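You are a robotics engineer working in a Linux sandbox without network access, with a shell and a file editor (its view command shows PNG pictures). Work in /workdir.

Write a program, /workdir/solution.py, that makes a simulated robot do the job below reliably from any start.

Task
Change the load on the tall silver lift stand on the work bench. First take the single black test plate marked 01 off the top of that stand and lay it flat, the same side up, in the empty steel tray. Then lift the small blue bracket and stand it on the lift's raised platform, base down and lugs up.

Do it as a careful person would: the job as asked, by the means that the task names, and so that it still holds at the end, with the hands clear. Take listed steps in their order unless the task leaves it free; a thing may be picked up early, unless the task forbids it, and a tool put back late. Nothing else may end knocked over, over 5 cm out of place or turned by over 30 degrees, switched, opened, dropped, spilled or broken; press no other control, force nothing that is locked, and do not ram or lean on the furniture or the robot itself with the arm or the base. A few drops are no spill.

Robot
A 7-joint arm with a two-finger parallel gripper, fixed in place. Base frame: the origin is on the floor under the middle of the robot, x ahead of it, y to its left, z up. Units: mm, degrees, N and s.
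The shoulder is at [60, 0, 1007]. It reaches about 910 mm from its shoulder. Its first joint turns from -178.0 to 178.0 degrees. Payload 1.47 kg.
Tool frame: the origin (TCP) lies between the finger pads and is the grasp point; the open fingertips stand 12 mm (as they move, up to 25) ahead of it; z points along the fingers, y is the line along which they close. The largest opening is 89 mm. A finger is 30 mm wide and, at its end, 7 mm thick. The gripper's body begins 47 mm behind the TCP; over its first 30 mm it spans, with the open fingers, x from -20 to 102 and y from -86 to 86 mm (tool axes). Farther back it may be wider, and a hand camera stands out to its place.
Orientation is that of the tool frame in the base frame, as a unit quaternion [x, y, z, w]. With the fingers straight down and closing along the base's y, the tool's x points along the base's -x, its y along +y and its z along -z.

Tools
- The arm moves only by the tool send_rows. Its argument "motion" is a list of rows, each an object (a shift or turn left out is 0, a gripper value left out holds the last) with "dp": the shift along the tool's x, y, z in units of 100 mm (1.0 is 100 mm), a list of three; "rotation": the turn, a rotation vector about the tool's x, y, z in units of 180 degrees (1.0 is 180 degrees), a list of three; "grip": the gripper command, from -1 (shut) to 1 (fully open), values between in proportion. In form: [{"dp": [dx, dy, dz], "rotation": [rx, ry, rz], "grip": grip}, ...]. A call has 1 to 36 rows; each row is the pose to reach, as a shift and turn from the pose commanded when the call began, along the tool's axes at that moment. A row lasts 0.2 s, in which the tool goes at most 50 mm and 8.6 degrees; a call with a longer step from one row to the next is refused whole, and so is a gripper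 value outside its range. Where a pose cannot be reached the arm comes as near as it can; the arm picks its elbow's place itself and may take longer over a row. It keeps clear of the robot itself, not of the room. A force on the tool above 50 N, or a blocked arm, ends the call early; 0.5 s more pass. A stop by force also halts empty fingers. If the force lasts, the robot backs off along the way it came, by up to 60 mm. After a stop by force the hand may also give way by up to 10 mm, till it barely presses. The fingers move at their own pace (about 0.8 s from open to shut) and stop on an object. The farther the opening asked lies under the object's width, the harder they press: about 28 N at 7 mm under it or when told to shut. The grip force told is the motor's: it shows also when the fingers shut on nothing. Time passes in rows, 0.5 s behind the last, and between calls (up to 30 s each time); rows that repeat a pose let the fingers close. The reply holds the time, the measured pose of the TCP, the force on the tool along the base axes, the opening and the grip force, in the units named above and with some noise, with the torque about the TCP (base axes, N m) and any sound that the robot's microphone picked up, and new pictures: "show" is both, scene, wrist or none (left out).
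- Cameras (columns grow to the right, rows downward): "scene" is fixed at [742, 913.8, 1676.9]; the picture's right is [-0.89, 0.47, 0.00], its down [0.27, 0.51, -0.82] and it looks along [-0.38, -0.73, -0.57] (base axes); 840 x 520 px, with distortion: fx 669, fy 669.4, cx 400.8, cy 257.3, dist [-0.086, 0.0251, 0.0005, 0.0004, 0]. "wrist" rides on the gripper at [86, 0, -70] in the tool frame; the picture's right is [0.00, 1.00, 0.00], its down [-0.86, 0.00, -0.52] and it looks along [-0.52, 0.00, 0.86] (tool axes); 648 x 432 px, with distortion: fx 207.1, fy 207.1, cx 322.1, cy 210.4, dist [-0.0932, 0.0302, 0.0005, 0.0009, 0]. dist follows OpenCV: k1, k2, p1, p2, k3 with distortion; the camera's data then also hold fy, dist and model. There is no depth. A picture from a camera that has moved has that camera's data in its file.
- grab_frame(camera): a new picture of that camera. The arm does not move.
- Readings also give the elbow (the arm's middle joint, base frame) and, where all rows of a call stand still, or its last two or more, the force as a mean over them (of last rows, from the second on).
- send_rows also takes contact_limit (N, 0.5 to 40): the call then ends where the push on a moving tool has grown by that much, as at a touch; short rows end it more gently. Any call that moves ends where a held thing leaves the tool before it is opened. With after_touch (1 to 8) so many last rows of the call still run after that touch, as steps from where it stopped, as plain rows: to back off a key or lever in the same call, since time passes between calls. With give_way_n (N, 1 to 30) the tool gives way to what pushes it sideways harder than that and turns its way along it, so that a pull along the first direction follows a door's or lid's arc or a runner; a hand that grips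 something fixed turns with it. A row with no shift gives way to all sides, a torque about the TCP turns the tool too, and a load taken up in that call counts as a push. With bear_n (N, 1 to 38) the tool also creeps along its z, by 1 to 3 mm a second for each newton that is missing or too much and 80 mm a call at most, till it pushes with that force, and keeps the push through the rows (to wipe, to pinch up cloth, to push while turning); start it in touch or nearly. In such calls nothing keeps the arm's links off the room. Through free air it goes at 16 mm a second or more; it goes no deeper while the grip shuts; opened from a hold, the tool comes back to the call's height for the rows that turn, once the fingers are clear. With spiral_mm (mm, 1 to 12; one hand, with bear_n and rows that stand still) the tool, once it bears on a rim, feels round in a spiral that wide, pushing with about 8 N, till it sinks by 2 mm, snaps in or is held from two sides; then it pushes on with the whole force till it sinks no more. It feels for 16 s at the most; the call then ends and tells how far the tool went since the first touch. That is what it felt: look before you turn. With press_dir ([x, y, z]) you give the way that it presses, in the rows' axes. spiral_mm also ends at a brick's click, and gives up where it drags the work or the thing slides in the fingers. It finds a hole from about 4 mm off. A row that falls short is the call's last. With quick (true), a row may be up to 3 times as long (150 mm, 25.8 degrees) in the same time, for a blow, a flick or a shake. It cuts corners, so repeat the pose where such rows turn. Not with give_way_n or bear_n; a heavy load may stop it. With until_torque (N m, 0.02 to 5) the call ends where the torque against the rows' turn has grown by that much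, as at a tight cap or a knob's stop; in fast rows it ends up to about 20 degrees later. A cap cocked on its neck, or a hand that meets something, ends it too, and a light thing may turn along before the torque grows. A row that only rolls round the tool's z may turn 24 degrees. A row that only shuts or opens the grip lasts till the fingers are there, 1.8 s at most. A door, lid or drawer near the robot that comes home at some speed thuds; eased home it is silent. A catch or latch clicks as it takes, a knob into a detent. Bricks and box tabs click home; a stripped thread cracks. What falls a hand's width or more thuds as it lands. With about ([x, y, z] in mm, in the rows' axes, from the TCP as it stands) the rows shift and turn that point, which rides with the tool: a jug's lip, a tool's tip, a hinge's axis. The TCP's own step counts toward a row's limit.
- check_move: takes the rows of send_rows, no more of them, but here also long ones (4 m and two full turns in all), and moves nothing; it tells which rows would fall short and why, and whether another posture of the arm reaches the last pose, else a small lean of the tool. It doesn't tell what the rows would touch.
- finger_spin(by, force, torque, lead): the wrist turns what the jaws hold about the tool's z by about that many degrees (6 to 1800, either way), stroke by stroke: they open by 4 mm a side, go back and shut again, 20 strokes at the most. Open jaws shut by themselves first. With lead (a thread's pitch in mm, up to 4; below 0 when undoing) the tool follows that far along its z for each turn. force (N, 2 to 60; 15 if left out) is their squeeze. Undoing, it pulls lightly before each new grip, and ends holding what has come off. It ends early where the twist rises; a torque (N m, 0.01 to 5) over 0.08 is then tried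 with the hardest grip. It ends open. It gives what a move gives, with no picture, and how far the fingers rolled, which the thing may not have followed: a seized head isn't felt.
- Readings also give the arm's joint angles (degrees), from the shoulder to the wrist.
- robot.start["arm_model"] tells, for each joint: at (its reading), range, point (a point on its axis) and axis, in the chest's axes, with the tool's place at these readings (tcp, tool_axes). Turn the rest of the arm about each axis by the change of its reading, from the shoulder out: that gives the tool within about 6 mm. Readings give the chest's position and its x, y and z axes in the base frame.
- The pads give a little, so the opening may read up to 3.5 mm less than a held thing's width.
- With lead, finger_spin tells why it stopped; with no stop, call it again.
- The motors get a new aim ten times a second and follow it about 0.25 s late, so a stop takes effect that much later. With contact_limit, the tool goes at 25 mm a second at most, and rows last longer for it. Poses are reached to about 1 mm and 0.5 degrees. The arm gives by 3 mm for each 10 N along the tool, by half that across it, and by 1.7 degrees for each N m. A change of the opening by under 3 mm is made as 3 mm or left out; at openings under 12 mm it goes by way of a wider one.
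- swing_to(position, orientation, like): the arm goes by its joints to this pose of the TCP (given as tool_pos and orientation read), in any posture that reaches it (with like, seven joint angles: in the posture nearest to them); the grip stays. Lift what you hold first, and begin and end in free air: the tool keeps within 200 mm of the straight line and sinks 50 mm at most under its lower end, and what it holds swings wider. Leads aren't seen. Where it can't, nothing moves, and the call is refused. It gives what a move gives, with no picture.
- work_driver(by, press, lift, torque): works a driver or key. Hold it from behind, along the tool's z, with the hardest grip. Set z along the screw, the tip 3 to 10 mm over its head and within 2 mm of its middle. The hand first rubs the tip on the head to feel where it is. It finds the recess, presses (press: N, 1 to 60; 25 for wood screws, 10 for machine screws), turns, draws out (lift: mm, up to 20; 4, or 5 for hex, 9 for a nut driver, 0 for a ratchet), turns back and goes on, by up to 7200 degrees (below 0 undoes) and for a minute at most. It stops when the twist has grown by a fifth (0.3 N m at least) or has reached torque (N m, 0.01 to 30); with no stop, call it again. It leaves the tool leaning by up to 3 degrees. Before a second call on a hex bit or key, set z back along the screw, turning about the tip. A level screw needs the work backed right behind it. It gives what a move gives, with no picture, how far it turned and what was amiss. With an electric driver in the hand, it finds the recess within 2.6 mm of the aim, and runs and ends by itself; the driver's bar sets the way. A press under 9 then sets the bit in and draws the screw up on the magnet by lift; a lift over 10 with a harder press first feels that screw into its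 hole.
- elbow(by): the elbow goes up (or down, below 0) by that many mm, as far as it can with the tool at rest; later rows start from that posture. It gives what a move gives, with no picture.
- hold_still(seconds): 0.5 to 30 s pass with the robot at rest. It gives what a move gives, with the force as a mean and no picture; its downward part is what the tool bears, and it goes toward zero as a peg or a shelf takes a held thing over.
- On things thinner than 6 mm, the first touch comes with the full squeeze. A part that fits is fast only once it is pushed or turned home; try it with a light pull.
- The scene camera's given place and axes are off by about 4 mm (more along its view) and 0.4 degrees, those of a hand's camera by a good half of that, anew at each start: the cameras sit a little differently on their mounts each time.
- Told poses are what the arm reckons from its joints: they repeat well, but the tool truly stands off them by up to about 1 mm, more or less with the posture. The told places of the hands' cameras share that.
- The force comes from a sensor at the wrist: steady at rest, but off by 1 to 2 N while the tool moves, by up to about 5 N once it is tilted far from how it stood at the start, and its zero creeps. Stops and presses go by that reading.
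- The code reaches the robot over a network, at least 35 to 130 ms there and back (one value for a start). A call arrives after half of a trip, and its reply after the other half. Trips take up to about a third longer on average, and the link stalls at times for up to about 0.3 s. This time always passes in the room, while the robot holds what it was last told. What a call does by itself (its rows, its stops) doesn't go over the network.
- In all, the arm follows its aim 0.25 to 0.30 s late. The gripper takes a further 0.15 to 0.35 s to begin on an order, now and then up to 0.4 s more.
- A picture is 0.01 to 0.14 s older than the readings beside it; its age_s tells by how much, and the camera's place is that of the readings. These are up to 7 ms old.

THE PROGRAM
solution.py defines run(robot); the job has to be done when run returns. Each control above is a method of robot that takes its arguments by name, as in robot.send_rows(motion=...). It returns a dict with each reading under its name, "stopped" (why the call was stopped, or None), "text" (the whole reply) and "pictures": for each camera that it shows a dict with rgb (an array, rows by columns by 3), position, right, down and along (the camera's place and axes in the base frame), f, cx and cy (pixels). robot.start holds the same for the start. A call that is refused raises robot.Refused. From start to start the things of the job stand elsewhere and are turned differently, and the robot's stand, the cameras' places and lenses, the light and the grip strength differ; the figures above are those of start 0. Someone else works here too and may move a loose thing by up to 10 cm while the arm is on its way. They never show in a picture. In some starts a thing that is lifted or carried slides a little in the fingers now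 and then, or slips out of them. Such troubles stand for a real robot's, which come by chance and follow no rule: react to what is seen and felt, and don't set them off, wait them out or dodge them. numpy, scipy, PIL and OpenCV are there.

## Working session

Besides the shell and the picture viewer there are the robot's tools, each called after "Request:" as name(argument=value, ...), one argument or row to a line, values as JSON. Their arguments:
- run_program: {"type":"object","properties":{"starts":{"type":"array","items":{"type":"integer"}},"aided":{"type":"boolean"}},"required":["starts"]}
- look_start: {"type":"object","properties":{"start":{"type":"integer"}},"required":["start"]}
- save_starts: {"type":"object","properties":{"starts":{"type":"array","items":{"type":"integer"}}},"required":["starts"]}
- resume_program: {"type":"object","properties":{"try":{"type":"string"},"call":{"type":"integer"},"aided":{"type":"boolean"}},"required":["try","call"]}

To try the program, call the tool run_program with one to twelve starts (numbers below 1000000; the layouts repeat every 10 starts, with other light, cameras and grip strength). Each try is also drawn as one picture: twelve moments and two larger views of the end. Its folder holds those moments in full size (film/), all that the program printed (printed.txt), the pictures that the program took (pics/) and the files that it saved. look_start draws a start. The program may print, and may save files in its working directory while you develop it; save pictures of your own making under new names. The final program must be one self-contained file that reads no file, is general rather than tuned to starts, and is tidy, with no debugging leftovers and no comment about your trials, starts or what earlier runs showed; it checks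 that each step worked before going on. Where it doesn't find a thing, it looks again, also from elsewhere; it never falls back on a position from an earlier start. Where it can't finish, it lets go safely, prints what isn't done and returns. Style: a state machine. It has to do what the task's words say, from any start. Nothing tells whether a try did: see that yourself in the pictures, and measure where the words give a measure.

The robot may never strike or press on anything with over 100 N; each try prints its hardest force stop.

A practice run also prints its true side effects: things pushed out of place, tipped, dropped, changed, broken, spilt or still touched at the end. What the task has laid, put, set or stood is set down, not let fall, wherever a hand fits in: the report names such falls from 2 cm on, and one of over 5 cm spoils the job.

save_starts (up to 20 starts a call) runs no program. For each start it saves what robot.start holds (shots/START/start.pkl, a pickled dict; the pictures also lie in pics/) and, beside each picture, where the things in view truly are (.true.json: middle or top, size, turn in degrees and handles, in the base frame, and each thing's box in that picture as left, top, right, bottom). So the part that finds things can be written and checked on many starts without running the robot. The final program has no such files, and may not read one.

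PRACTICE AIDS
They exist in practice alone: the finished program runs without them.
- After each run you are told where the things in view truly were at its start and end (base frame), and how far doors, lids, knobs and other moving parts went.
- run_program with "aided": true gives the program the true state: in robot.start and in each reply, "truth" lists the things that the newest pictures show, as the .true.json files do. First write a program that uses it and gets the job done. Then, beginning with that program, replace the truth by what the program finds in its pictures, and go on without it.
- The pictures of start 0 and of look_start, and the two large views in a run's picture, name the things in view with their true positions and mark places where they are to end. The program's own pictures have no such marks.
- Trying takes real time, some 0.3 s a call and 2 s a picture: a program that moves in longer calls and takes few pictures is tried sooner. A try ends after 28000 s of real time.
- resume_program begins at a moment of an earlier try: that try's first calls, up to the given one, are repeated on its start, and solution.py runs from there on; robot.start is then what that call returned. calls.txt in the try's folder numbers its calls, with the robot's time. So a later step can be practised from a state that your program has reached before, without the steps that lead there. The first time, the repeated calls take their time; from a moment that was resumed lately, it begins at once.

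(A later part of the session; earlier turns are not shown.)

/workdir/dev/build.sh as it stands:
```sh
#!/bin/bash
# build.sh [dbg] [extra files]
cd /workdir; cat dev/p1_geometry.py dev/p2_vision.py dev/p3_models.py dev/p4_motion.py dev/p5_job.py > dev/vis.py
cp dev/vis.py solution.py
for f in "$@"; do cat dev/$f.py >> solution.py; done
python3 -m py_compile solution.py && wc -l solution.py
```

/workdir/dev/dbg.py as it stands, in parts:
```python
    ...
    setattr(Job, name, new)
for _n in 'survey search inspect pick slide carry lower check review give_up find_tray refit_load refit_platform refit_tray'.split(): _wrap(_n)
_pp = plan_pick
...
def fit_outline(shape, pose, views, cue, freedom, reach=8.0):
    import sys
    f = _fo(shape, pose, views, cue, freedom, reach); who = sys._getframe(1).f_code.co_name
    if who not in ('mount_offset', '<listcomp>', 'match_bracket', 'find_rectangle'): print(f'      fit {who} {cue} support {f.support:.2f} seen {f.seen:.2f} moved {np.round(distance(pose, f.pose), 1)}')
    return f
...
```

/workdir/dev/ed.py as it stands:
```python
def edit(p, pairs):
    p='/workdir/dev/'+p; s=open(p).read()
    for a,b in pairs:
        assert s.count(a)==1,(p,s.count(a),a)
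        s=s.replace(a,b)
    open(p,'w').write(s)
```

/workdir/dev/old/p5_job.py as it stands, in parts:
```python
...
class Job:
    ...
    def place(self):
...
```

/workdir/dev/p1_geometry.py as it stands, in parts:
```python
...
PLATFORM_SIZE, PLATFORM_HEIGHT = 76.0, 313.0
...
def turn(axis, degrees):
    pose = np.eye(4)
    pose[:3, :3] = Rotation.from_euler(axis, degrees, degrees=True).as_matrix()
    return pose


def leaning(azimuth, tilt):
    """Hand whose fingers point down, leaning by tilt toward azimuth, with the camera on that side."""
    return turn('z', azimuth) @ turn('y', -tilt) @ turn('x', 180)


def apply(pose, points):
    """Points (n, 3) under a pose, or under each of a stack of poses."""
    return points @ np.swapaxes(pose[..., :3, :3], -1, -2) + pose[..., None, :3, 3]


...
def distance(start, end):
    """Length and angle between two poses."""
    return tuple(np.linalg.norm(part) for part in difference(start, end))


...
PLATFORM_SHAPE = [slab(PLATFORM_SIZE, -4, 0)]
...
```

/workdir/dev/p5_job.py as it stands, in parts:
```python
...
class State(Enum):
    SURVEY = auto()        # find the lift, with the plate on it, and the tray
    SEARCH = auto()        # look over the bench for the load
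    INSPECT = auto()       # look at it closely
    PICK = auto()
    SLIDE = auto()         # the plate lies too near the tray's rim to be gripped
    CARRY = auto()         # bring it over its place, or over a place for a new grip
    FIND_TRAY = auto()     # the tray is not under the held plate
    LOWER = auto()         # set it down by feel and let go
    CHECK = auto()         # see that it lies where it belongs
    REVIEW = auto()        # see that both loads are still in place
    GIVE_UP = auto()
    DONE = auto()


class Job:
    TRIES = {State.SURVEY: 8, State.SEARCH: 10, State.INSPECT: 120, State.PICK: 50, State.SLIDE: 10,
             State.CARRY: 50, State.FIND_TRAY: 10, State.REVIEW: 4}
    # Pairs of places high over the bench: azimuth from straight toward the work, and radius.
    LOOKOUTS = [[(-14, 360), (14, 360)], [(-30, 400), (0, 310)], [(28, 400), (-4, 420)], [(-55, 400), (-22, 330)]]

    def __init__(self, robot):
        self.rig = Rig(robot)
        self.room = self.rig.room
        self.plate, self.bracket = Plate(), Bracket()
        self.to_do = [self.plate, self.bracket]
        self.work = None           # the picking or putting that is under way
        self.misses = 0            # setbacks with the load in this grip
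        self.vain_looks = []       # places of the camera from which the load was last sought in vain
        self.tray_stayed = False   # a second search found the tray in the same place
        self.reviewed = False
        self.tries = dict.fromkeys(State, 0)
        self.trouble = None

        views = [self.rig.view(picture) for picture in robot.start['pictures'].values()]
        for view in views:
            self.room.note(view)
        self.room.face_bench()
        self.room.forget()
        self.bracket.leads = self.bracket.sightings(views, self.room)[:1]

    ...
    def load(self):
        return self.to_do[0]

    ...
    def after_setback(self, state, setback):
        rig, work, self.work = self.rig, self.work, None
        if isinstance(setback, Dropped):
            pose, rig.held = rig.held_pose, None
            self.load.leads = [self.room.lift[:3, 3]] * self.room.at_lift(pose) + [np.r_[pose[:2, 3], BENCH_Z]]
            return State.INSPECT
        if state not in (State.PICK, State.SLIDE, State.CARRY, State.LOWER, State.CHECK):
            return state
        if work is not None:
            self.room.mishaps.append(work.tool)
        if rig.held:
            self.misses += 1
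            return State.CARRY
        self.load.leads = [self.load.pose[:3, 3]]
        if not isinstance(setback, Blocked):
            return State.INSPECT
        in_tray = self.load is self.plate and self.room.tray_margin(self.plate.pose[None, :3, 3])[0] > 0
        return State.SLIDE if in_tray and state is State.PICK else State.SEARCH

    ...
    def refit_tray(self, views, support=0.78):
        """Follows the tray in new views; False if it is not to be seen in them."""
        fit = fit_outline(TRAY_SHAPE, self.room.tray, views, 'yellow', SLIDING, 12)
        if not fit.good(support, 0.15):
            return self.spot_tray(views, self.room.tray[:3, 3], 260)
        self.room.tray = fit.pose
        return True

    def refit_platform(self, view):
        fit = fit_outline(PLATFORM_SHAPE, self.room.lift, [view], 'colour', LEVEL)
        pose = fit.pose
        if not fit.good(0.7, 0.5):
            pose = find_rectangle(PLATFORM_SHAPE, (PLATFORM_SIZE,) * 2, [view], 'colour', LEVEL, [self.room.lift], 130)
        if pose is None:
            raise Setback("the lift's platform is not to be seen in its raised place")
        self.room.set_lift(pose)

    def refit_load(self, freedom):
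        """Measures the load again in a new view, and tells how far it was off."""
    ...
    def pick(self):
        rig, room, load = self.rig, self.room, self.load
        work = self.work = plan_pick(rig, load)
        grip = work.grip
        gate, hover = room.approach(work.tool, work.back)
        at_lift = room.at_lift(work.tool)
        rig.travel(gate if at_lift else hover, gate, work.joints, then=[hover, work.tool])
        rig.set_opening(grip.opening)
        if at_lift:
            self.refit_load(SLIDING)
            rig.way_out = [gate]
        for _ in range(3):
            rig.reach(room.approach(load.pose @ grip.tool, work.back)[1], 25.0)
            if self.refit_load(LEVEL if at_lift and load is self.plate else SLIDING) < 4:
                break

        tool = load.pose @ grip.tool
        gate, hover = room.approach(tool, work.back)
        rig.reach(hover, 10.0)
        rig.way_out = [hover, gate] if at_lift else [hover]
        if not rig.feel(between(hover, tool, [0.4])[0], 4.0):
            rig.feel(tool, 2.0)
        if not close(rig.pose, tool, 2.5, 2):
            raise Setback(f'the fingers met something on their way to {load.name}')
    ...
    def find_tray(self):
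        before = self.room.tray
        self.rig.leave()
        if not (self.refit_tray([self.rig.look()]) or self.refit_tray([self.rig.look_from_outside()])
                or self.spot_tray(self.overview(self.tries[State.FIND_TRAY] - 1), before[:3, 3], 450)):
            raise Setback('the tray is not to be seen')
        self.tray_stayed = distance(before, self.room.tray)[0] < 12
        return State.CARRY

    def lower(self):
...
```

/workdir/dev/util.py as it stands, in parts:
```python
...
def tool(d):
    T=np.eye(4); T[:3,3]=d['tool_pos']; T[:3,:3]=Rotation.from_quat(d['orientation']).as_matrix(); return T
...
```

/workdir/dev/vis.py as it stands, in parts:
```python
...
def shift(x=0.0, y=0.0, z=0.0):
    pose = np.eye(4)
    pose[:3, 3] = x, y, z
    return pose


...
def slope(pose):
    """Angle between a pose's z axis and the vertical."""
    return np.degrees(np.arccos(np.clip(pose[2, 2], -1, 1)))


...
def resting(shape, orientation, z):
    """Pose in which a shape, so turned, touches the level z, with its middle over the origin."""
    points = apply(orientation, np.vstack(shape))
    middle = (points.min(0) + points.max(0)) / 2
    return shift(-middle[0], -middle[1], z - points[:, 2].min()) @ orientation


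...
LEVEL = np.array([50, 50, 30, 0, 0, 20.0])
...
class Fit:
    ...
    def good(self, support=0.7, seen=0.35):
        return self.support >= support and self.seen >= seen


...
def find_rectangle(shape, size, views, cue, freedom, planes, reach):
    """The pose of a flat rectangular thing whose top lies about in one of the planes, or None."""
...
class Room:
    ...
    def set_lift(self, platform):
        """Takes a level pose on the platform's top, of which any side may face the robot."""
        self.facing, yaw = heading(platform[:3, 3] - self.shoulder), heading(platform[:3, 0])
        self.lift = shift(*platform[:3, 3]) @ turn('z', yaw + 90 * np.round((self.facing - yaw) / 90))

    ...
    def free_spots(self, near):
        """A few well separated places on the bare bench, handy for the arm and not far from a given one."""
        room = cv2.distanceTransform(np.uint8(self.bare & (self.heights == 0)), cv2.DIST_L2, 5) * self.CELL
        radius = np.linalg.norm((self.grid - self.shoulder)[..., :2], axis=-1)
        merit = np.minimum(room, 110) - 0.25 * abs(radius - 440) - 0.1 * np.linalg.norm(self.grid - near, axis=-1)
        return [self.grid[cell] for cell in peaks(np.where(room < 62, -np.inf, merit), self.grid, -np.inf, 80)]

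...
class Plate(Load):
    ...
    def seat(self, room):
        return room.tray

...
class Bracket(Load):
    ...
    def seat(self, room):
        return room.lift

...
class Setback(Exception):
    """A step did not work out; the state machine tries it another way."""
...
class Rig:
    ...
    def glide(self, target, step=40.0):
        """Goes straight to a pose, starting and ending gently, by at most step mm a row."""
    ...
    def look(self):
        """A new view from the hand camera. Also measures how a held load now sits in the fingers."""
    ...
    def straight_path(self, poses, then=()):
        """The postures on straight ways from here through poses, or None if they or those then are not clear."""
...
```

View /workdir/runs/051_start152/pics/138_wrist.png

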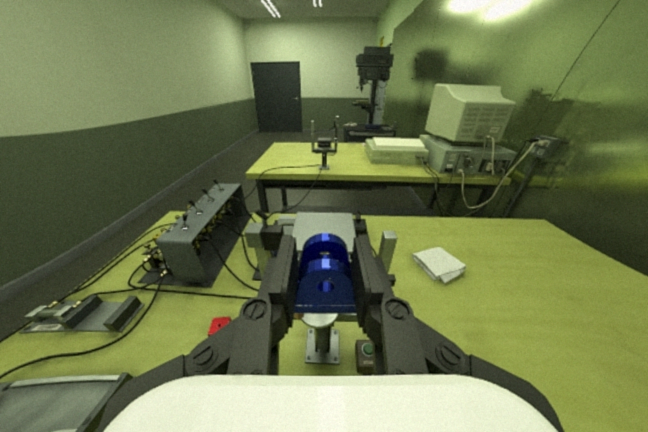

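```bash
cd /workdir/dev && cat > /tmp/e.py <<'EOF'
from ed import edit
edit('p1_geometry.py', [('''def apply(pose, points):''', '''def lean(tool):
    """The tilt of a hand, as leaning() takes it."""
    return np.degrees(np.arctan2(tool[2, 0], -tool[2, 2]))


def apply(pose, points):''')])
edit('p5_job.py', [
('''    FIND_TRAY = auto()     # the tray is not under the held plate
''', '''    FIND_TRAY = auto()     # the tray is not under the held plate
    FIND_LIFT = auto()     # the lift's platform is not to be seen past the held bracket
'''),
('''             State.CARRY: 50, State.FIND_TRAY: 10, State.REVIEW: 4}''',
 '''             State.CARRY: 50, State.FIND_TRAY: 10, State.FIND_LIFT: 10, State.REVIEW: 4}'''),
('''        self.tray_stayed = False   # a second search found the tray in the same place
''', '''        self.seat_stayed = False   # a second search found the tray, or the platform, in the same place
'''),
('''        if state not in (State.PICK, State.SLIDE, State.CARRY, State.LOWER, State.CHECK):''',
 '''        if state not in (State.PICK, State.SLIDE, State.CARRY, State.FIND_LIFT, State.LOWER, State.CHECK):'''),
('''    def refit_platform(self, view):
        fit = fit_outline(PLATFORM_SHAPE, self.room.lift, [view], 'colour', LEVEL)
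        pose = fit.pose
        if not fit.good(0.7, 0.5):
            pose = find_rectangle(PLATFORM_SHAPE, (PLATFORM_SIZE,) * 2, [view], 'colour', LEVEL, [self.room.lift], 130)
        if pose is None:
            raise Setback("the lift's platform is not to be seen in its raised place")
        self.room.set_lift(pose)
''', '''    def refit_platform(self, view):
        """Measures the lift's platform again; False if the view does not show it in its raised place."""
        fit = fit_outline(PLATFORM_SHAPE, self.room.lift, [view], 'colour', LEVEL)
        pose = fit.pose
        if not fit.good(0.7, 0.5):
            pose = find_rectangle(PLATFORM_SHAPE, (PLATFORM_SIZE,) * 2, [view], 'colour', LEVEL, [self.room.lift], 130)
        if pose is not None:
            self.room.set_lift(pose)
        return pose is not None
'''),
('''            if at_lift:
                self.refit_platform(view)
            elif self.tray_stayed:
                self.refit_tray([view], support=0.6)
            elif not self.refit_tray([view]):
                return State.FIND_TRAY
            goal, self.tray_stayed = load.seat(room) @ in_seat, False
''', '''            seen = self.refit_platform(view) if at_lift else self.refit_tray([view], 0.6 if self.seat_stayed else 0.78)
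            if not (seen or self.seat_stayed):
                return State.FIND_LIFT if at_lift else State.FIND_TRAY
            goal, self.seat_stayed = load.seat(room) @ in_seat, False
'''),
('''        self.tray_stayed = distance(before, self.room.tray)[0] < 12
        return State.CARRY
''', '''        self.seat_stayed = distance(before, self.room.tray)[0] < 12
        return State.CARRY

    def find_lift(self):
        """Leans the hand in other ways, so that the camera looks over the load onto the platform."""
        rig, before = self.rig, self.room.lift
        for tilt in (45, 20):
            pose = rig.pose @ turn('y', tilt - lean(rig.pose))
            if rig.straight_path([pose]) is not None:
                rig.glide(pose)
                if self.refit_platform(rig.look()):
                    self.seat_stayed = distance(before, self.room.lift)[0] < 12
                    return State.CARRY
        raise Setback("the lift's platform is not to be seen in its raised place")
'''),
])
edit('dbg.py', [("give_up find_tray refit_load", "give_up find_tray find_lift refit_load")])
EOF
cp /tmp/e.py ./_e.py && python3 _e.py && rm _e.py; cat x_drop.py; cat x_resume.py | head -50; cat mkresume.py | head -40
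```

```text
# forced drops, to practise the recovery
_glide = Rig.glide; DROP = {}
def _drop_glide(rig, target, step=40.0):
    if 'rng' not in DROP:
        DROP['rng'] = rng = np.random.default_rng(int(rig.robot.start['pictures']['wrist']['rgb'].astype(int).sum()))
        DROP['the test plate'] = int(rng.random() < 0.4); DROP['the blue bracket'] = int(rng.random() < 0.5)
    length, angle = distance(rig.pose, target)
    if rig.held and length > 80 and DROP[rig.held.name] >= 0:
        DROP[rig.held.name] -= 1
        if DROP[rig.held.name] < 0:
            count = min(36, int(np.pi / 2 * max(length / step, angle / 8)) + 1)
            shares = (1 - np.cos(np.pi * np.arange(1, count + 1) / count)) / 2
            rows = rig.rows(between(rig.pose, target, shares)); k = int(DROP['rng'].integers(0, max(1, count - 2)))
            rows = rows[:k + 3]; rows[k]['grip'] = 2 * min(88.9, rig.grip.width + 9) / FULL_OPENING - 1
            rig.reading = rig.robot.send_rows(motion=rows)
            rig.reading = rig.robot.send_rows(motion=[{'grip': -1}] * 2)
            print('FORCED DROP', rig.held.name, 'row', k, 'of', count, 'at', rig.pose[:3, 3])
            raise Dropped(f'{rig.held.name} left the fingers')
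    return _glide(rig, target, step)
Rig.glide = _drop_glide


# resumes with what the earlier try knew
def run(robot):
    import glob
    d = _pk.load(open(sorted(glob.glob(RESUME_FROM + '/v_*.pkl'))[-1], 'rb'))
    start0 = _pk.load(open(f'/workdir/shots/{RESUME_LAYOUT}/start.pkl', 'rb'))
    first = robot.start
    robot.start = {**start0, **first, 'pictures': {**start0['pictures'], 'wrist': robot.grab_frame(camera='wrist')['pictures']['wrist']}}
    job = LAST['job'] = Job(_Spy(robot))
    job.room.set_lift(d['lift']); job.room.tray = d['tray']; job.plate.handled = True; job.plate.pose = d['plate']
    job.survey = lambda: State.SEARCH
    try: job.run()
    finally: print('\n' * 60, 'END', {k.name: v for k, v in job.tries.items() if v}, 'todo', [l.name for l in job.to_do], ' ' * 3000)
import sys, glob, pickle, subprocess, numpy as np
run, L = sys.argv[1], sys.argv[2]
d = pickle.load(open(sorted(glob.glob(f'/workdir/runs/{run}/v_*.pkl'))[int(sys.argv[3]) if len(sys.argv) > 3 else -1], 'rb')); st = pickle.load(open(f'/workdir/shots/{L}/start.pkl', 'rb'))
subprocess.run(['/workdir/dev/build.sh', 'dbg'])
open('/workdir/solution.py', 'a').write(f'''

def run(robot):
    first = robot.send_rows(motion=[{{}}], show='both')
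    start = {{'arm_model': {st['arm_model']!r}, **robot.start, **first}}
    spy = _Spy(robot); spy.start = start
    job = LAST['job'] = Job(spy)
    job.room.set_lift(np.array({d['lift'].tolist()})); job.room.tray = np.array({d['tray'].tolist()}); job.plate.handled = True; job.plate.pose = np.array({d['plate'].tolist()})
    job.bracket.leads = []
    job.survey = lambda: State.SEARCH
    try: job.run()
    finally: print('\\n' * 60, 'END', {{k.name: v for k, v in job.tries.items() if v}}, 'todo', [l.name for l in job.to_do], ' ' * 3000)
''')
```

```bash
cd /workdir && cat > dev/x_side.py <<'EOF'


# practice only: the bracket is first laid on its side
_dest = destinations; SIDE = {'done': False}
def destinations(rig, load):
    if load.name == 'the blue bracket' and not SIDE['done']:
        if slope(load.pose) > 60:
            SIDE['done'] = True
        else:
            spots = rig.room.free_spots(load.pose[:3, 3])
            lie = resting(load.shape, turn('x', 90), 0)
            return [[], [(shift(*spot) @ turn('z', yaw) @ lie, 0.3 * rank) for rank, spot in enumerate(spots) for yaw in range(0, 360, 45)]]
    return _dest(rig, load)
EOF
dev/build.sh dbg
```

```text
1764 solution.py
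```

Request:
run_program(
  starts=[152],
  aided=true,
)

```text
start 152: the program ran to its end; ended at 110 s after 69 calls; force stops 0; side effects: none; picture: runs/052_start152/film.png
truly, at the start (base frame, mm): black test plate middle [526.0, 443.0, 1216.0], turned -43.0 degrees; parts tray top [327.0, 314.0, 903.0], turned 141.0 degrees; small blue bracket middle [407.0, 91.0, 919.0], turned 141.0 degrees; lift platen top top [526.0, 443.0, 1213.0], turned -45.0 degrees; lift platen middle [526.0, 443.0, 1181.0], slid to 100.0 (shut 0.0, open 100.0)
truly, at the end (base frame, mm): black test plate middle [327.0, 314.0, 906.0], turned -39.0 degrees; parts tray top [327.0, 314.0, 903.0], turned 141.0 degrees; small blue bracket middle [527.0, 444.0, 1232.0], turned -135.0 degrees; lift platen top top [526.0, 443.0, 1213.0], turned -45.0 degrees; lift platen middle [526.0, 443.0, 1181.0], slid to 99.8 (shut 0.0, open 100.0)
truly, parts that move: lift platen slides from 0 (shut) to 100 (open) mm: 100 at the start, 99.8 to 100 on the way, 99.8 at the end; air start button slides from 0 (shut) to 3 (open) mm: -0 at the start, -0 to -0 on the way, -0 at the end; air vent button slides from 0 (shut) to 3 (open) mm: -0 at the start, -0 to -0 on the way, -0 at the end; lift lever turns from -25 (shut) to 25 (open) degrees: 25 at the start, 25 to 25 on the way, 25 at the end
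```

```bash
cd /workdir && grep -vE '^\s*$|^    (send_|swing|hold_|check:)|genexpr|measure_hold' runs/052_start152/printed.txt | cut -c1-200 | tail -n +28; dev/build.sh dbg x_side
```

```text
<< check cpu 0.1 the test plate [326.6 313.7 905.5] yaw 50.9 slope 0.0 TRUE [327.0, 314.0, 906.0] -39.0 tilt 0 [904.0, 909.0]
>> inspect
    view 007 
    view 008 
      match_bracket 0.91 [406.7  90.7 900. ] yaw 141.0 slope 0.0
<< inspect cpu 1.0 the blue bracket [406.7  90.7 900. ] yaw 141.0 slope 0.0 TRUE [407.0, 91.0, 919.0] 141.0 tilt 0 [900.0, 938.0]
>> pick
   PLAN pick az -39 tilt 35 width 28 at [ 6.2 -0.  31.8] cost 1.79 J [ 32. -36.   3. 135. -33.  73.  81.]
    view 009 
      fit refit_load warmth support 1.00 seen 1.00 moved [0.8 0.1]
<< refit_load cpu 0.1 the blue bracket [406.7  91.5 900. ] yaw 140.9 slope 0.0 TRUE [407.0, 91.0, 919.0] 141.0 tilt 0 [900.0, 938.0]
    view 010 held [406.6  92.5 963.7] yaw 141.6 slope 2.3 change [[-0.1, -0.0, -2.2], [-0.0, 2.3, 0.0]] TRUE [407.0, 92.0, 984.0] 141.0 tilt 0 [965.0, 1003.0]
<< pick cpu 2.7 the blue bracket [406.7  91.5 900. ] yaw 140.9 slope 0.0 TRUE [407.0, 92.0, 984.0] 141.0 tilt 0 [965.0, 1003.0]
>> carry
   PLAN place final True [ 521.7  437.1 1246.7] az 47 tilt 37 cost 0.43 J [ 41. -15.  -0.  95.   4.  63.  -6.]
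    view 011 held [ 441.5  350.7 1251.3] yaw -133.3 slope 1.3 change [[3.6, 0.0, -3.3], [0.0, -1.3, -0.0]] TRUE [441.0, 351.0, 1274.0] -133.0 tilt 4 [1253.0, 1296.0]
      fit refit_platform colour support 0.97 seen 1.00 moved [1.4 1.8]
   tray [326.6 313.3 900. ] yaw 141.0 slope 0.0  TRUE [327.0, 314.0, 903.0] 141.0 tilt None None lift [ 526.9  443.4 1212.5] yaw 45.1 slope 0.0
<< carry cpu 0.3 the blue bracket [406.7  91.5 900. ] yaw 140.9 slope 0.0 TRUE [527.0, 443.0, 1266.0] -135.0 tilt 3 [1245.0, 1287.0]
>> lower
<< lower cpu 0.0 the blue bracket [ 526.9  443.4 1212.5] yaw -134.9 slope 0.0 TRUE [527.0, 444.0, 1232.0] -135.0 tilt 0 [1213.0, 1251.0]
>> check
    view 012 
    view 013 
      fit check warmth support 0.98 seen 1.00 moved [0.9 0.1]
<< check cpu 0.1 the blue bracket [ 527.5  444.  1212.8] yaw -134.8 slope 0.0 TRUE [527.0, 444.0, 1232.0] -135.0 tilt 0 [1213.0, 1251.0]
>> review
    view 014 
    view 015 
      fit refit_tray yellow support 1.00 seen 1.00 moved [1.9 0.3]
   tray [326.5 315.2 900. ] yaw 140.7 slope 0.0  TRUE [327.0, 314.0, 903.0] 141.0 tilt None None lift [ 526.9  443.4 1212.5] yaw 45.1 slope 0.0
      fit review colour support 1.00 seen 1.00 moved [1.3 0. ]
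      fit review warmth support 0.94 seen 1.00 moved [1.  0.1]
<< review cpu 0.2 the blue bracket [ 527.5  444.  1212.8] yaw -134.8 slope 0.0 TRUE [527.0, 444.0, 1232.0] -135.0 tilt 0 [1213.0, 1251.0]
 END {'SURVEY': 1, 'INSPECT': 1, 'PICK': 2, 'CARRY': 2, 'LOWER': 2, 'CHECK': 2, 'REVIEW': 1} todo []                                                                                                    
1777 solution.py
```

Request:
run_program(
  starts=[144,147,149,151,155,153],
  aided=true,
)

```text
start 144: the program ran to its end; ended at 162 s after 99 calls; force stops 0; side effects: none; picture: runs/053_start144/film.png
truly, at the start (base frame, mm): black test plate middle [561.0, 478.0, 1216.0], turned -43.0 degrees; parts tray top [406.0, 450.0, 903.0], turned 123.0 degrees; small blue bracket middle [573.0, -15.0, 919.0], turned 7.0 degrees; lift platen top top [561.0, 478.0, 1213.0], turned -45.0 degrees
truly, at the end (base frame, mm): black test plate middle [405.0, 450.0, 906.0], turned -57.0 degrees; parts tray top [406.0, 450.0, 903.0], turned 123.0 degrees; small blue bracket middle [561.0, 479.0, 1232.0], turned 135.0 degrees; lift platen top top [561.0, 478.0, 1213.0], turned -45.0 degrees; lift platen middle [561.0, 478.0, 1181.0], slid to 99.9 (shut 0.0, open 100.0)
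truly, parts that move: lift platen slides from 0 (shut) to 100 (open) mm: 100 at the start, 99.9 to 100 on the way, 99.9 at the end; air start button slides from 0 (shut) to 3 (open) mm: -0 at the start, -0 to -0 on the way, -0 at the end; air vent button slides from 0 (shut) to 3 (open) mm: -0 at the start, -0 to -0 on the way, -0 at the end; lift lever turns from -25 (shut) to 25 (open) degrees: 25 at the start, 25 to 25 on the way, 25 at the end

start 147: the program ran to its end; ended at 231 s after 170 calls; force stops 0; side effects: none; picture: runs/053_start147/film.png
truly, at the start (base frame, mm): black test plate middle [491.0, 478.0, 1216.0], turned -43.0 degrees; parts tray top [290.0, 266.0, 903.0], turned 53.0 degrees; small blue bracket middle [472.0, -52.0, 919.0], turned -61.0 degrees; lift platen top top [491.0, 478.0, 1213.0], turned -45.0 degrees; lift platen middle [491.0, 478.0, 1181.0], slid to 100.0 (shut 0.0, open 100.0); steel parts tray middle [290.0, 266.0, 911.0], turned 53.0 degrees
truly, at the end (base frame, mm): black test plate middle [290.0, 265.0, 906.0], turned 53.0 degrees; parts tray top [290.0, 266.0, 903.0], turned 53.0 degrees; small blue bracket middle [472.0, -52.0, 919.0], turned -61.0 degrees; lift platen top top [491.0, 478.0, 1213.0], turned -45.0 degrees; hex key middle [622.0, 103.0, 902.0], turned -42.0 degrees; spanner middle [516.0, 223.0, 904.0], turned -48.0 degrees; steel parts tray middle [290.0, 266.0, 911.0], turned 53.0 degrees
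truly, parts that move: lift platen slides from 0 (shut) to 100 (open) mm: 100 at the start, 100 to 100 on the way, 100 at the end; air start button slides from 0 (shut) to 3 (open) mm: -0 at the start, -0 to -0 on the way, -0 at the end; air vent button slides from 0 (shut) to 3 (open) mm: -0 at the start, -0 to -0 on the way, -0 at the end; lift lever turns from -25 (shut) to 25 (open) degrees: 25 at the start, 25 to 25 on the way, 25 at the end

start 149: the program ran to its end; ended at 224 s after 170 calls; force stops 0; side effects: none; picture: runs/053_start149/film.png
truly, at the start (base frame, mm): black test plate middle [561.0, 408.0, 1216.0], turned -43.0 degrees; parts tray top [312.0, 359.0, 903.0], turned -125.0 degrees; small blue bracket middle [354.0, 35.0, 919.0], turned -57.0 degrees; lift platen top top [561.0, 408.0, 1213.0], turned -45.0 degrees; lift platen middle [561.0, 408.0, 1181.0], slid to 100.0 (shut 0.0, open 100.0)
truly, at the end (base frame, mm): black test plate middle [312.0, 358.0, 906.0], turned -34.0 degrees; parts tray top [312.0, 359.0, 903.0], turned -125.0 degrees; small blue bracket middle [354.0, 35.0, 919.0], turned -57.0 degrees; lift platen top top [561.0, 408.0, 1213.0], turned -45.0 degrees; spanner middle [518.0, 220.0, 904.0], turned -48.0 degrees; hex key middle [624.0, 100.0, 902.0], turned -42.0 degrees; steel parts tray middle [312.0, 359.0, 911.0], turned -125.0 degrees; air start button middle [611.0, 331.0, 938.0], slid to -0.0 (shut 0.0, open 3.0); air vent button middle [639.0, 303.0, 938.0], slid to -0.0 (shut 0.0, open 3.0); lift platen middle [561.0, 408.0, 1181.0], slid to 100.0 (shut 0.0, open 100.0)
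truly, parts that move: lift platen slides from 0 (shut) to 100 (open) mm: 100 at the start, 100 to 100 on the way, 100 at the end; air start button slides from 0 (shut) to 3 (open) mm: -0 at the start, -0 to -0 on the way, -0 at the end; air vent button slides from 0 (shut) to 3 (open) mm: -0 at the start, -0 to -0 on the way, -0 at the end; lift lever turns from -25 (shut) to 25 (open) degrees: 25 at the start, 25 to 25 on the way, 25 at the end; pusher slides from 0 (shut) to 112 (open) mm: 0 at the start, 0 to 0 on the way, 0 at the end

start 151: the program ran to its end; ended at 271 s after 196 calls; force stops 0; side effects: blue part was dragged, not carried; picture: runs/053_start151/film.png
truly, at the start (base frame, mm): black test plate middle [561.0, 408.0, 1216.0], turned -43.0 degrees; parts tray top [214.0, 302.0, 903.0], turned 30.0 degrees; small blue bracket middle [332.0, 133.0, 919.0], turned 26.0 degrees; lift platen top top [561.0, 408.0, 1213.0], turned -45.0 degrees
truly, at the end (base frame, mm): black test plate middle [215.0, 301.0, 906.0], turned 30.0 degrees; parts tray top [214.0, 302.0, 903.0], turned 30.0 degrees; small blue bracket middle [273.0, 213.0, 919.0], turned 79.0 degrees; lift platen top top [561.0, 408.0, 1213.0], turned -45.0 degrees; steel parts tray middle [214.0, 302.0, 911.0], turned 30.0 degrees; spanner middle [482.0, 256.0, 904.0], turned -48.0 degrees; lift platen middle [561.0, 408.0, 1181.0], slid to 99.9 (shut 0.0, open 100.0); hex key middle [588.0, 136.0, 902.0], turned -42.0 degrees; air start button middle [611.0, 331.0, 938.0], slid to -0.0 (shut 0.0, open 3.0); air vent button middle [639.0, 303.0, 938.0], slid to -0.0 (shut 0.0, open 3.0); hose offcut middle [159.0, 569.0, 905.0], turned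 -45.0 degrees; spacer block middle [371.0, 598.0, 912.0], turned -57.0 degrees
truly, parts that move: lift platen slides from 0 (shut) to 100 (open) mm: 100 at the start, 99.9 to 100 on the way, 99.9 at the end; air start button slides from 0 (shut) to 3 (open) mm: -0 at the start, -0 to -0 on the way, -0 at the end; air vent button slides from 0 (shut) to 3 (open) mm: -0 at the start, -0 to -0 on the way, -0 at the end; lift lever turns from -25 (shut) to 25 (open) degrees: 25 at the start, 25 to 25 on the way, 25 at the end

start 155: the program ran to its end; ended at 239 s after 172 calls; force stops 0; side effects: none; picture: runs/053_start155/film.png
truly, at the start (base frame, mm): black test plate middle [561.0, 478.0, 1216.0], turned -43.0 degrees; parts tray top [330.0, 381.0, 903.0], turned -133.0 degrees; small blue bracket middle [532.0, 77.0, 919.0], turned -17.0 degrees; lift platen top top [561.0, 478.0, 1213.0], turned -45.0 degrees
truly, at the end (base frame, mm): black test plate middle [331.0, 380.0, 906.0], turned 47.0 degrees; parts tray top [330.0, 381.0, 903.0], turned -133.0 degrees; small blue bracket middle [532.0, 77.0, 919.0], turned -17.0 degrees; lift platen top top [561.0, 478.0, 1213.0], turned -45.0 degrees; hex key middle [657.0, 138.0, 902.0], turned -42.0 degrees; spanner middle [551.0, 258.0, 904.0], turned -48.0 degrees; air vent button middle [639.0, 374.0, 938.0], slid to -0.0 (shut 0.0, open 3.0); air start button middle [611.0, 402.0, 938.0], slid to -0.0 (shut 0.0, open 3.0); lift platen middle [561.0, 478.0, 1181.0], slid to 100.0 (shut 0.0, open 100.0); steel parts tray middle [330.0, 381.0, 911.0], turned -133.0 degrees
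truly, parts that move: lift platen slides from 0 (shut) to 100 (open) mm: 100 at the start, 100 to 100 on the way, 100 at the end; air start button slides from 0 (shut) to 3 (open) mm: -0 at the start, -0 to -0 on the way, -0 at the end; air vent button slides from 0 (shut) to 3 (open) mm: -0 at the start, -0 to -0 on the way, -0 at the end; lift lever turns from -25 (shut) to 25 (open) degrees: 25 at the start, 25 to 25 on the way, 25 at the end

start 153: the program ran to its end; ended at 258 s after 180 calls; force stops 0; side effects: blue part was dragged, not carried; picture: runs/053_start153/film.png
truly, at the start (base frame, mm): black test plate middle [491.0, 478.0, 1216.0], turned -43.0 degrees; parts tray top [254.0, 459.0, 903.0], turned 58.0 degrees; small blue bracket middle [394.0, 180.0, 919.0], turned 42.0 degrees; lift platen top top [491.0, 478.0, 1213.0], turned -45.0 degrees
truly, at the end (base frame, mm): black test plate middle [254.0, 458.0, 906.0], turned -31.0 degrees; parts tray top [254.0, 459.0, 903.0], turned 58.0 degrees; small blue bracket middle [329.0, 129.0, 919.0], turned 41.0 degrees; lift platen top top [491.0, 478.0, 1214.0], turned -45.0 degrees; spanner middle [451.0, 287.0, 904.0], turned -48.0 degrees; hex key middle [557.0, 167.0, 902.0], turned -42.0 degrees; air vent button middle [568.0, 374.0, 938.0], slid to -0.0 (shut 0.0, open 3.0); air start button middle [540.0, 402.0, 938.0], slid to -0.0 (shut 0.0, open 3.0); steel parts tray middle [254.0, 459.0, 911.0], turned 58.0 degrees; lift platen middle [491.0, 478.0, 1181.0], slid to 100.0 (shut 0.0, open 100.0)
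truly, parts that move: lift platen slides from 0 (shut) to 100 (open) mm: 100 at the start, 100 to 100 on the way, 100 at the end; air start button slides from 0 (shut) to 3 (open) mm: -0 at the start, -0 to -0 on the way, -0 at the end; air vent button slides from 0 (shut) to 3 (open) mm: -0 at the start, -0 to -0 on the way, -0 at the end; lift lever turns from -25 (shut) to 25 (open) degrees: 25 at the start, 25 to 25 on the way, 25 at the end; pusher slides from 0 (shut) to 112 (open) mm: 0 at the start, 0 to 0 on the way, 0 at the end
```

```bash
cd /workdir && for s in 147 149 155 151 153 144; do echo "=== $s"; grep -E '^[A-Z_]+: |Not done|PLAN|END' runs/053_start$s/printed.txt | cut -c1-170 | uniq -c | head -30; done
```

```text
=== 147
      1    PLAN pick az 49 tilt 30 width 80.0 at [-2.7  0.   6.3] cost 1.33 J [36. -9. 10. 90.  3. 70. -3.]
      1    PLAN place final True [293.3 264.7 924.4] az 143 tilt 30 cost 0.60 J [  45.  -19.  -12.  117.   24.   92. -111.]
     11 PICK: there is no way to grip the blue bracket
      1 Not done: stand the blue bracket on the lift's platform. Last trouble: there is no way to grip the blue bracket
      1  END {'SURVEY': 1, 'SEARCH': 11, 'INSPECT': 11, 'PICK': 12, 'CARRY': 1, 'LOWER': 1, 'CHECK': 1} todo ['the blue bracket']                                                 
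=== 149
      1    PLAN pick az 46 tilt 30 width 80.0 at [-2.7  0.   6.3] cost 1.32 J [ 35.  -9.   0.  89.   6.  70. -12.]
      1    PLAN place final True [309.5 358.7 924.5] az 55 tilt 30 cost 0.37 J [ 55. -30.  -0. 135.   0.  46.  -0.]
     11 PICK: there is no way to grip the blue bracket
      1 Not done: stand the blue bracket on the lift's platform. Last trouble: there is no way to grip the blue bracket
      1  END {'SURVEY': 1, 'SEARCH': 11, 'INSPECT': 11, 'PICK': 12, 'CARRY': 1, 'LOWER': 1, 'CHECK': 1} todo ['the blue bracket']                                                 
=== 155
      1    PLAN pick az 47 tilt 40 width 80.0 at [-1.   0.   6.9] cost 1.48 J [42. -7.  0. 93.  4. 54. -6.]
      1    PLAN place final True [331.3 381.2 925.1] az 136 tilt 40 cost 0.55 J [  37.   -1.   -1.  104.   39.   87. -107.]
     11 PICK: there is no way to grip the blue bracket
      1 Not done: stand the blue bracket on the lift's platform. Last trouble: there is no way to grip the blue bracket
      1  END {'SURVEY': 1, 'SEARCH': 11, 'INSPECT': 11, 'PICK': 12, 'CARRY': 1, 'LOWER': 1, 'CHECK': 1} todo ['the blue bracket']                                                 
=== 151
      1    PLAN pick az 46 tilt 30 width 80.0 at [-2.7  0.   6.3] cost 1.30 J [ 35.  -9.   0.  89.   6.  70. -12.]
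      1    PLAN place final True [214.9 299.4 924.5] az 120 tilt 30 cost 0.52 J [ 47. -37.  -3. 134.  28.  76. -80.]
      1    PLAN pick az 117 tilt -30 width 32 at [-0.   9.8 42.9] cost 5.11 J [ 48. -29.   2. 125. -27.  96. -67.]
      1 PICK: the fingers did not close on the blue bracket
     11 PICK: there is no way to grip the blue bracket
      1 Not done: stand the blue bracket on the lift's platform. Last trouble: there is no way to grip the blue bracket
      1  END {'SURVEY': 1, 'SEARCH': 11, 'INSPECT': 13, 'PICK': 13, 'CARRY': 1, 'LOWER': 1, 'CHECK': 1} todo ['the blue bracket']                                                 
=== 153
      1    PLAN pick az 48 tilt 30 width 80.0 at [-2.7  0.   6.3] cost 1.30 J [49. -9. -0. 89. -1. 70.  1.]
      1    PLAN place final True [252.1 458.4 924.5] az 59 tilt 30 cost 0.22 J [ 69. -18.   0. 125.  -7.  44.  14.]
      1 PICK: there is no way to grip the blue bracket
      1 INSPECT: the blue bracket is not there
      4 PICK: there is no way to grip the blue bracket
      1    PLAN pick az 132 tilt -30 width 32 at [-0.   9.8 42.9] cost 5.30 J [ 33. -37.  -2. 134. -31.  79. -96.]
      1 PICK: the blue bracket is not where it was
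      5 PICK: there is no way to grip the blue bracket
      1 Not done: stand the blue bracket on the lift's platform. Last trouble: there is no way to grip the blue bracket
      1  END {'SURVEY': 1, 'SEARCH': 11, 'INSPECT': 13, 'PICK': 12, 'CARRY': 1, 'LOWER': 1, 'CHECK': 1} todo ['the blue bracket']                                                 
=== 144
      1    PLAN pick az 47 tilt 40 width 80.0 at [-1.   0.   6.9] cost 1.46 J [42. -7.  0. 93.  4. 54. -6.]
      1    PLAN place final True [402.3 452.7 925.2] az 33 tilt 40 cost 0.34 J [ 60. -13.   2. 124. -31.  37.  48.]
      1    PLAN pick az 97 tilt -30 width 32 at [-0.   9.8 42.9] cost 5.33 J [ 12.   7.   1.  92. -30.  86. -80.]
      1    PLAN place final False [497.9  24.9 928.5] az 90 tilt 59 cost 0.51 J [ -22.    1.   -3.  108.   53.   99. -120.]
      1    PLAN pick az -90 tilt -35 width 32 at [ 0.  16.  37.2] cost 5.63 J [-13.  -5.  -1. 106.  34.  89.  72.]
      1    PLAN place final True [ 551.4  467.  1254.5] az 47 tilt 51 cost 0.38 J [ 42. -15.  -0. 103.   6.  41.  -8.]
      1  END {'SURVEY': 1, 'INSPECT': 2, 'PICK': 3, 'CARRY': 3, 'LOWER': 3, 'CHECK': 2, 'REVIEW': 1} todo []                                                                      
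```

```bash
cd /workdir && rm dev/x_side.py; sed -n 82,99p runs/051_start152/calls.txt; ls shots | tr '\n' ' '; python3 dev/mkresume.py 052_start152 2 && sed -i 's/    job.bracket.leads = \[\]/    job.bracket.leads = []; job.to_do.pop(0); job.plate.set_down = True/' solution.py && tail -n 12 solution.py | cut -c1-200
```

```text
82 140.5 s send_rows
83 145.2 s send_rows
84 146.9 s send_rows
85 149.7 s send_rows
86 150.7 s send_rows
87 150.8 s check_move
88 152.7 s send_rows
89 154.8 s send_rows
90 154.9 s grab_frame
91 155.2 s check_move
92 157.8 s send_rows
93 157.9 s grab_frame
94 160.0 s check_move
95 166.5 s send_rows
96 168.2 s send_rows
97 168.4 s grab_frame
98 169.4 s send_rows
99 171.5 s send_rows
0 1 10 11 12 123 13 14 15 16 17 18 19 2 200 201 202 203 204 205 206 207 208 209 210 211 212 213 214 215 216 217 218 219 220 221 222 223 224 225 226 227 228 229 230 231 232 233 234 235 236 237 238 239 240 241 242 243 244 245 246 247 248 249 250 251 252 253 254 255 256 257 258 259 260 261 262 263 264 265 266 267 268 269 270 271 272 273 274 275 276 277 278 279 3 4 5 6 7 8 9 1764 solution.py


def run(robot):
    first = robot.send_rows(motion=[{}], show='both')
    start = {'arm_model': {'at': [86.47, -21.94, -37.24, 60.99, -18.83, 135.16, -142.3], 'range': [[-175.0, 175.0], [-116.0, 118.0], [-175.0, 175.0], [-3.0, 181.0], [-175.0, 175.0], [-95.0, 178.0], [-
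    spy = _Spy(robot); spy.start = start
    job = LAST['job'] = Job(spy)
    job.room.set_lift(np.array([[0.7057562777451096, -0.7084547102132694, 0.0, 526.9000168836806], [0.7084547102132694, 0.7057562777451096, 0.0, 443.44377876956503], [0.0, 0.0, 1.0, 1212.5361102913434
    job.bracket.leads = []; job.to_do.pop(0); job.plate.set_down = True
    job.survey = lambda: State.SEARCH
    try: job.run()
    finally: print('\n' * 60, 'END', {k.name: v for k, v in job.tries.items() if v}, 'todo', [l.name for l in job.to_do], ' ' * 3000)
```

Request:
resume_program(
  try="051_start152",
  call=90,
  aided=true,
)

```text
start 152: the program ran to its end; ended at 552 s after 255 calls; force stops 0; side effects: none; picture: runs/054_start152/film.png
truly, at the start (base frame, mm): black test plate middle [526.0, 443.0, 1216.0], turned -43.0 degrees; parts tray top [327.0, 314.0, 903.0], turned 141.0 degrees; small blue bracket middle [407.0, 91.0, 919.0], turned 141.0 degrees; lift platen top top [526.0, 443.0, 1213.0], turned -45.0 degrees; lift platen middle [526.0, 443.0, 1181.0], slid to 100.0 (shut 0.0, open 100.0)
truly, at the end (base frame, mm): black test plate middle [326.0, 314.0, 906.0], turned -40.0 degrees; parts tray top [327.0, 314.0, 903.0], turned 141.0 degrees; small blue bracket middle [525.0, 442.0, 1231.0], turned 45.0 degrees; lift platen top top [526.0, 443.0, 1212.0], turned -45.0 degrees; lift platen middle [526.0, 443.0, 1180.0], slid to 98.9 (shut 0.0, open 100.0)
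truly, parts that move: lift platen slides from 0 (shut) to 100 (open) mm: 100 at the start, 98.9 to 100 on the way, 98.9 at the end; air start button slides from 0 (shut) to 3 (open) mm: -0 at the start, -0 to -0 on the way, -0 at the end; air vent button slides from 0 (shut) to 3 (open) mm: -0 at the start, -0 to -0 on the way, -0 at the end; lift lever turns from -25 (shut) to 25 (open) degrees: 25 at the start, 25 to 25 on the way, 25 at the end
```

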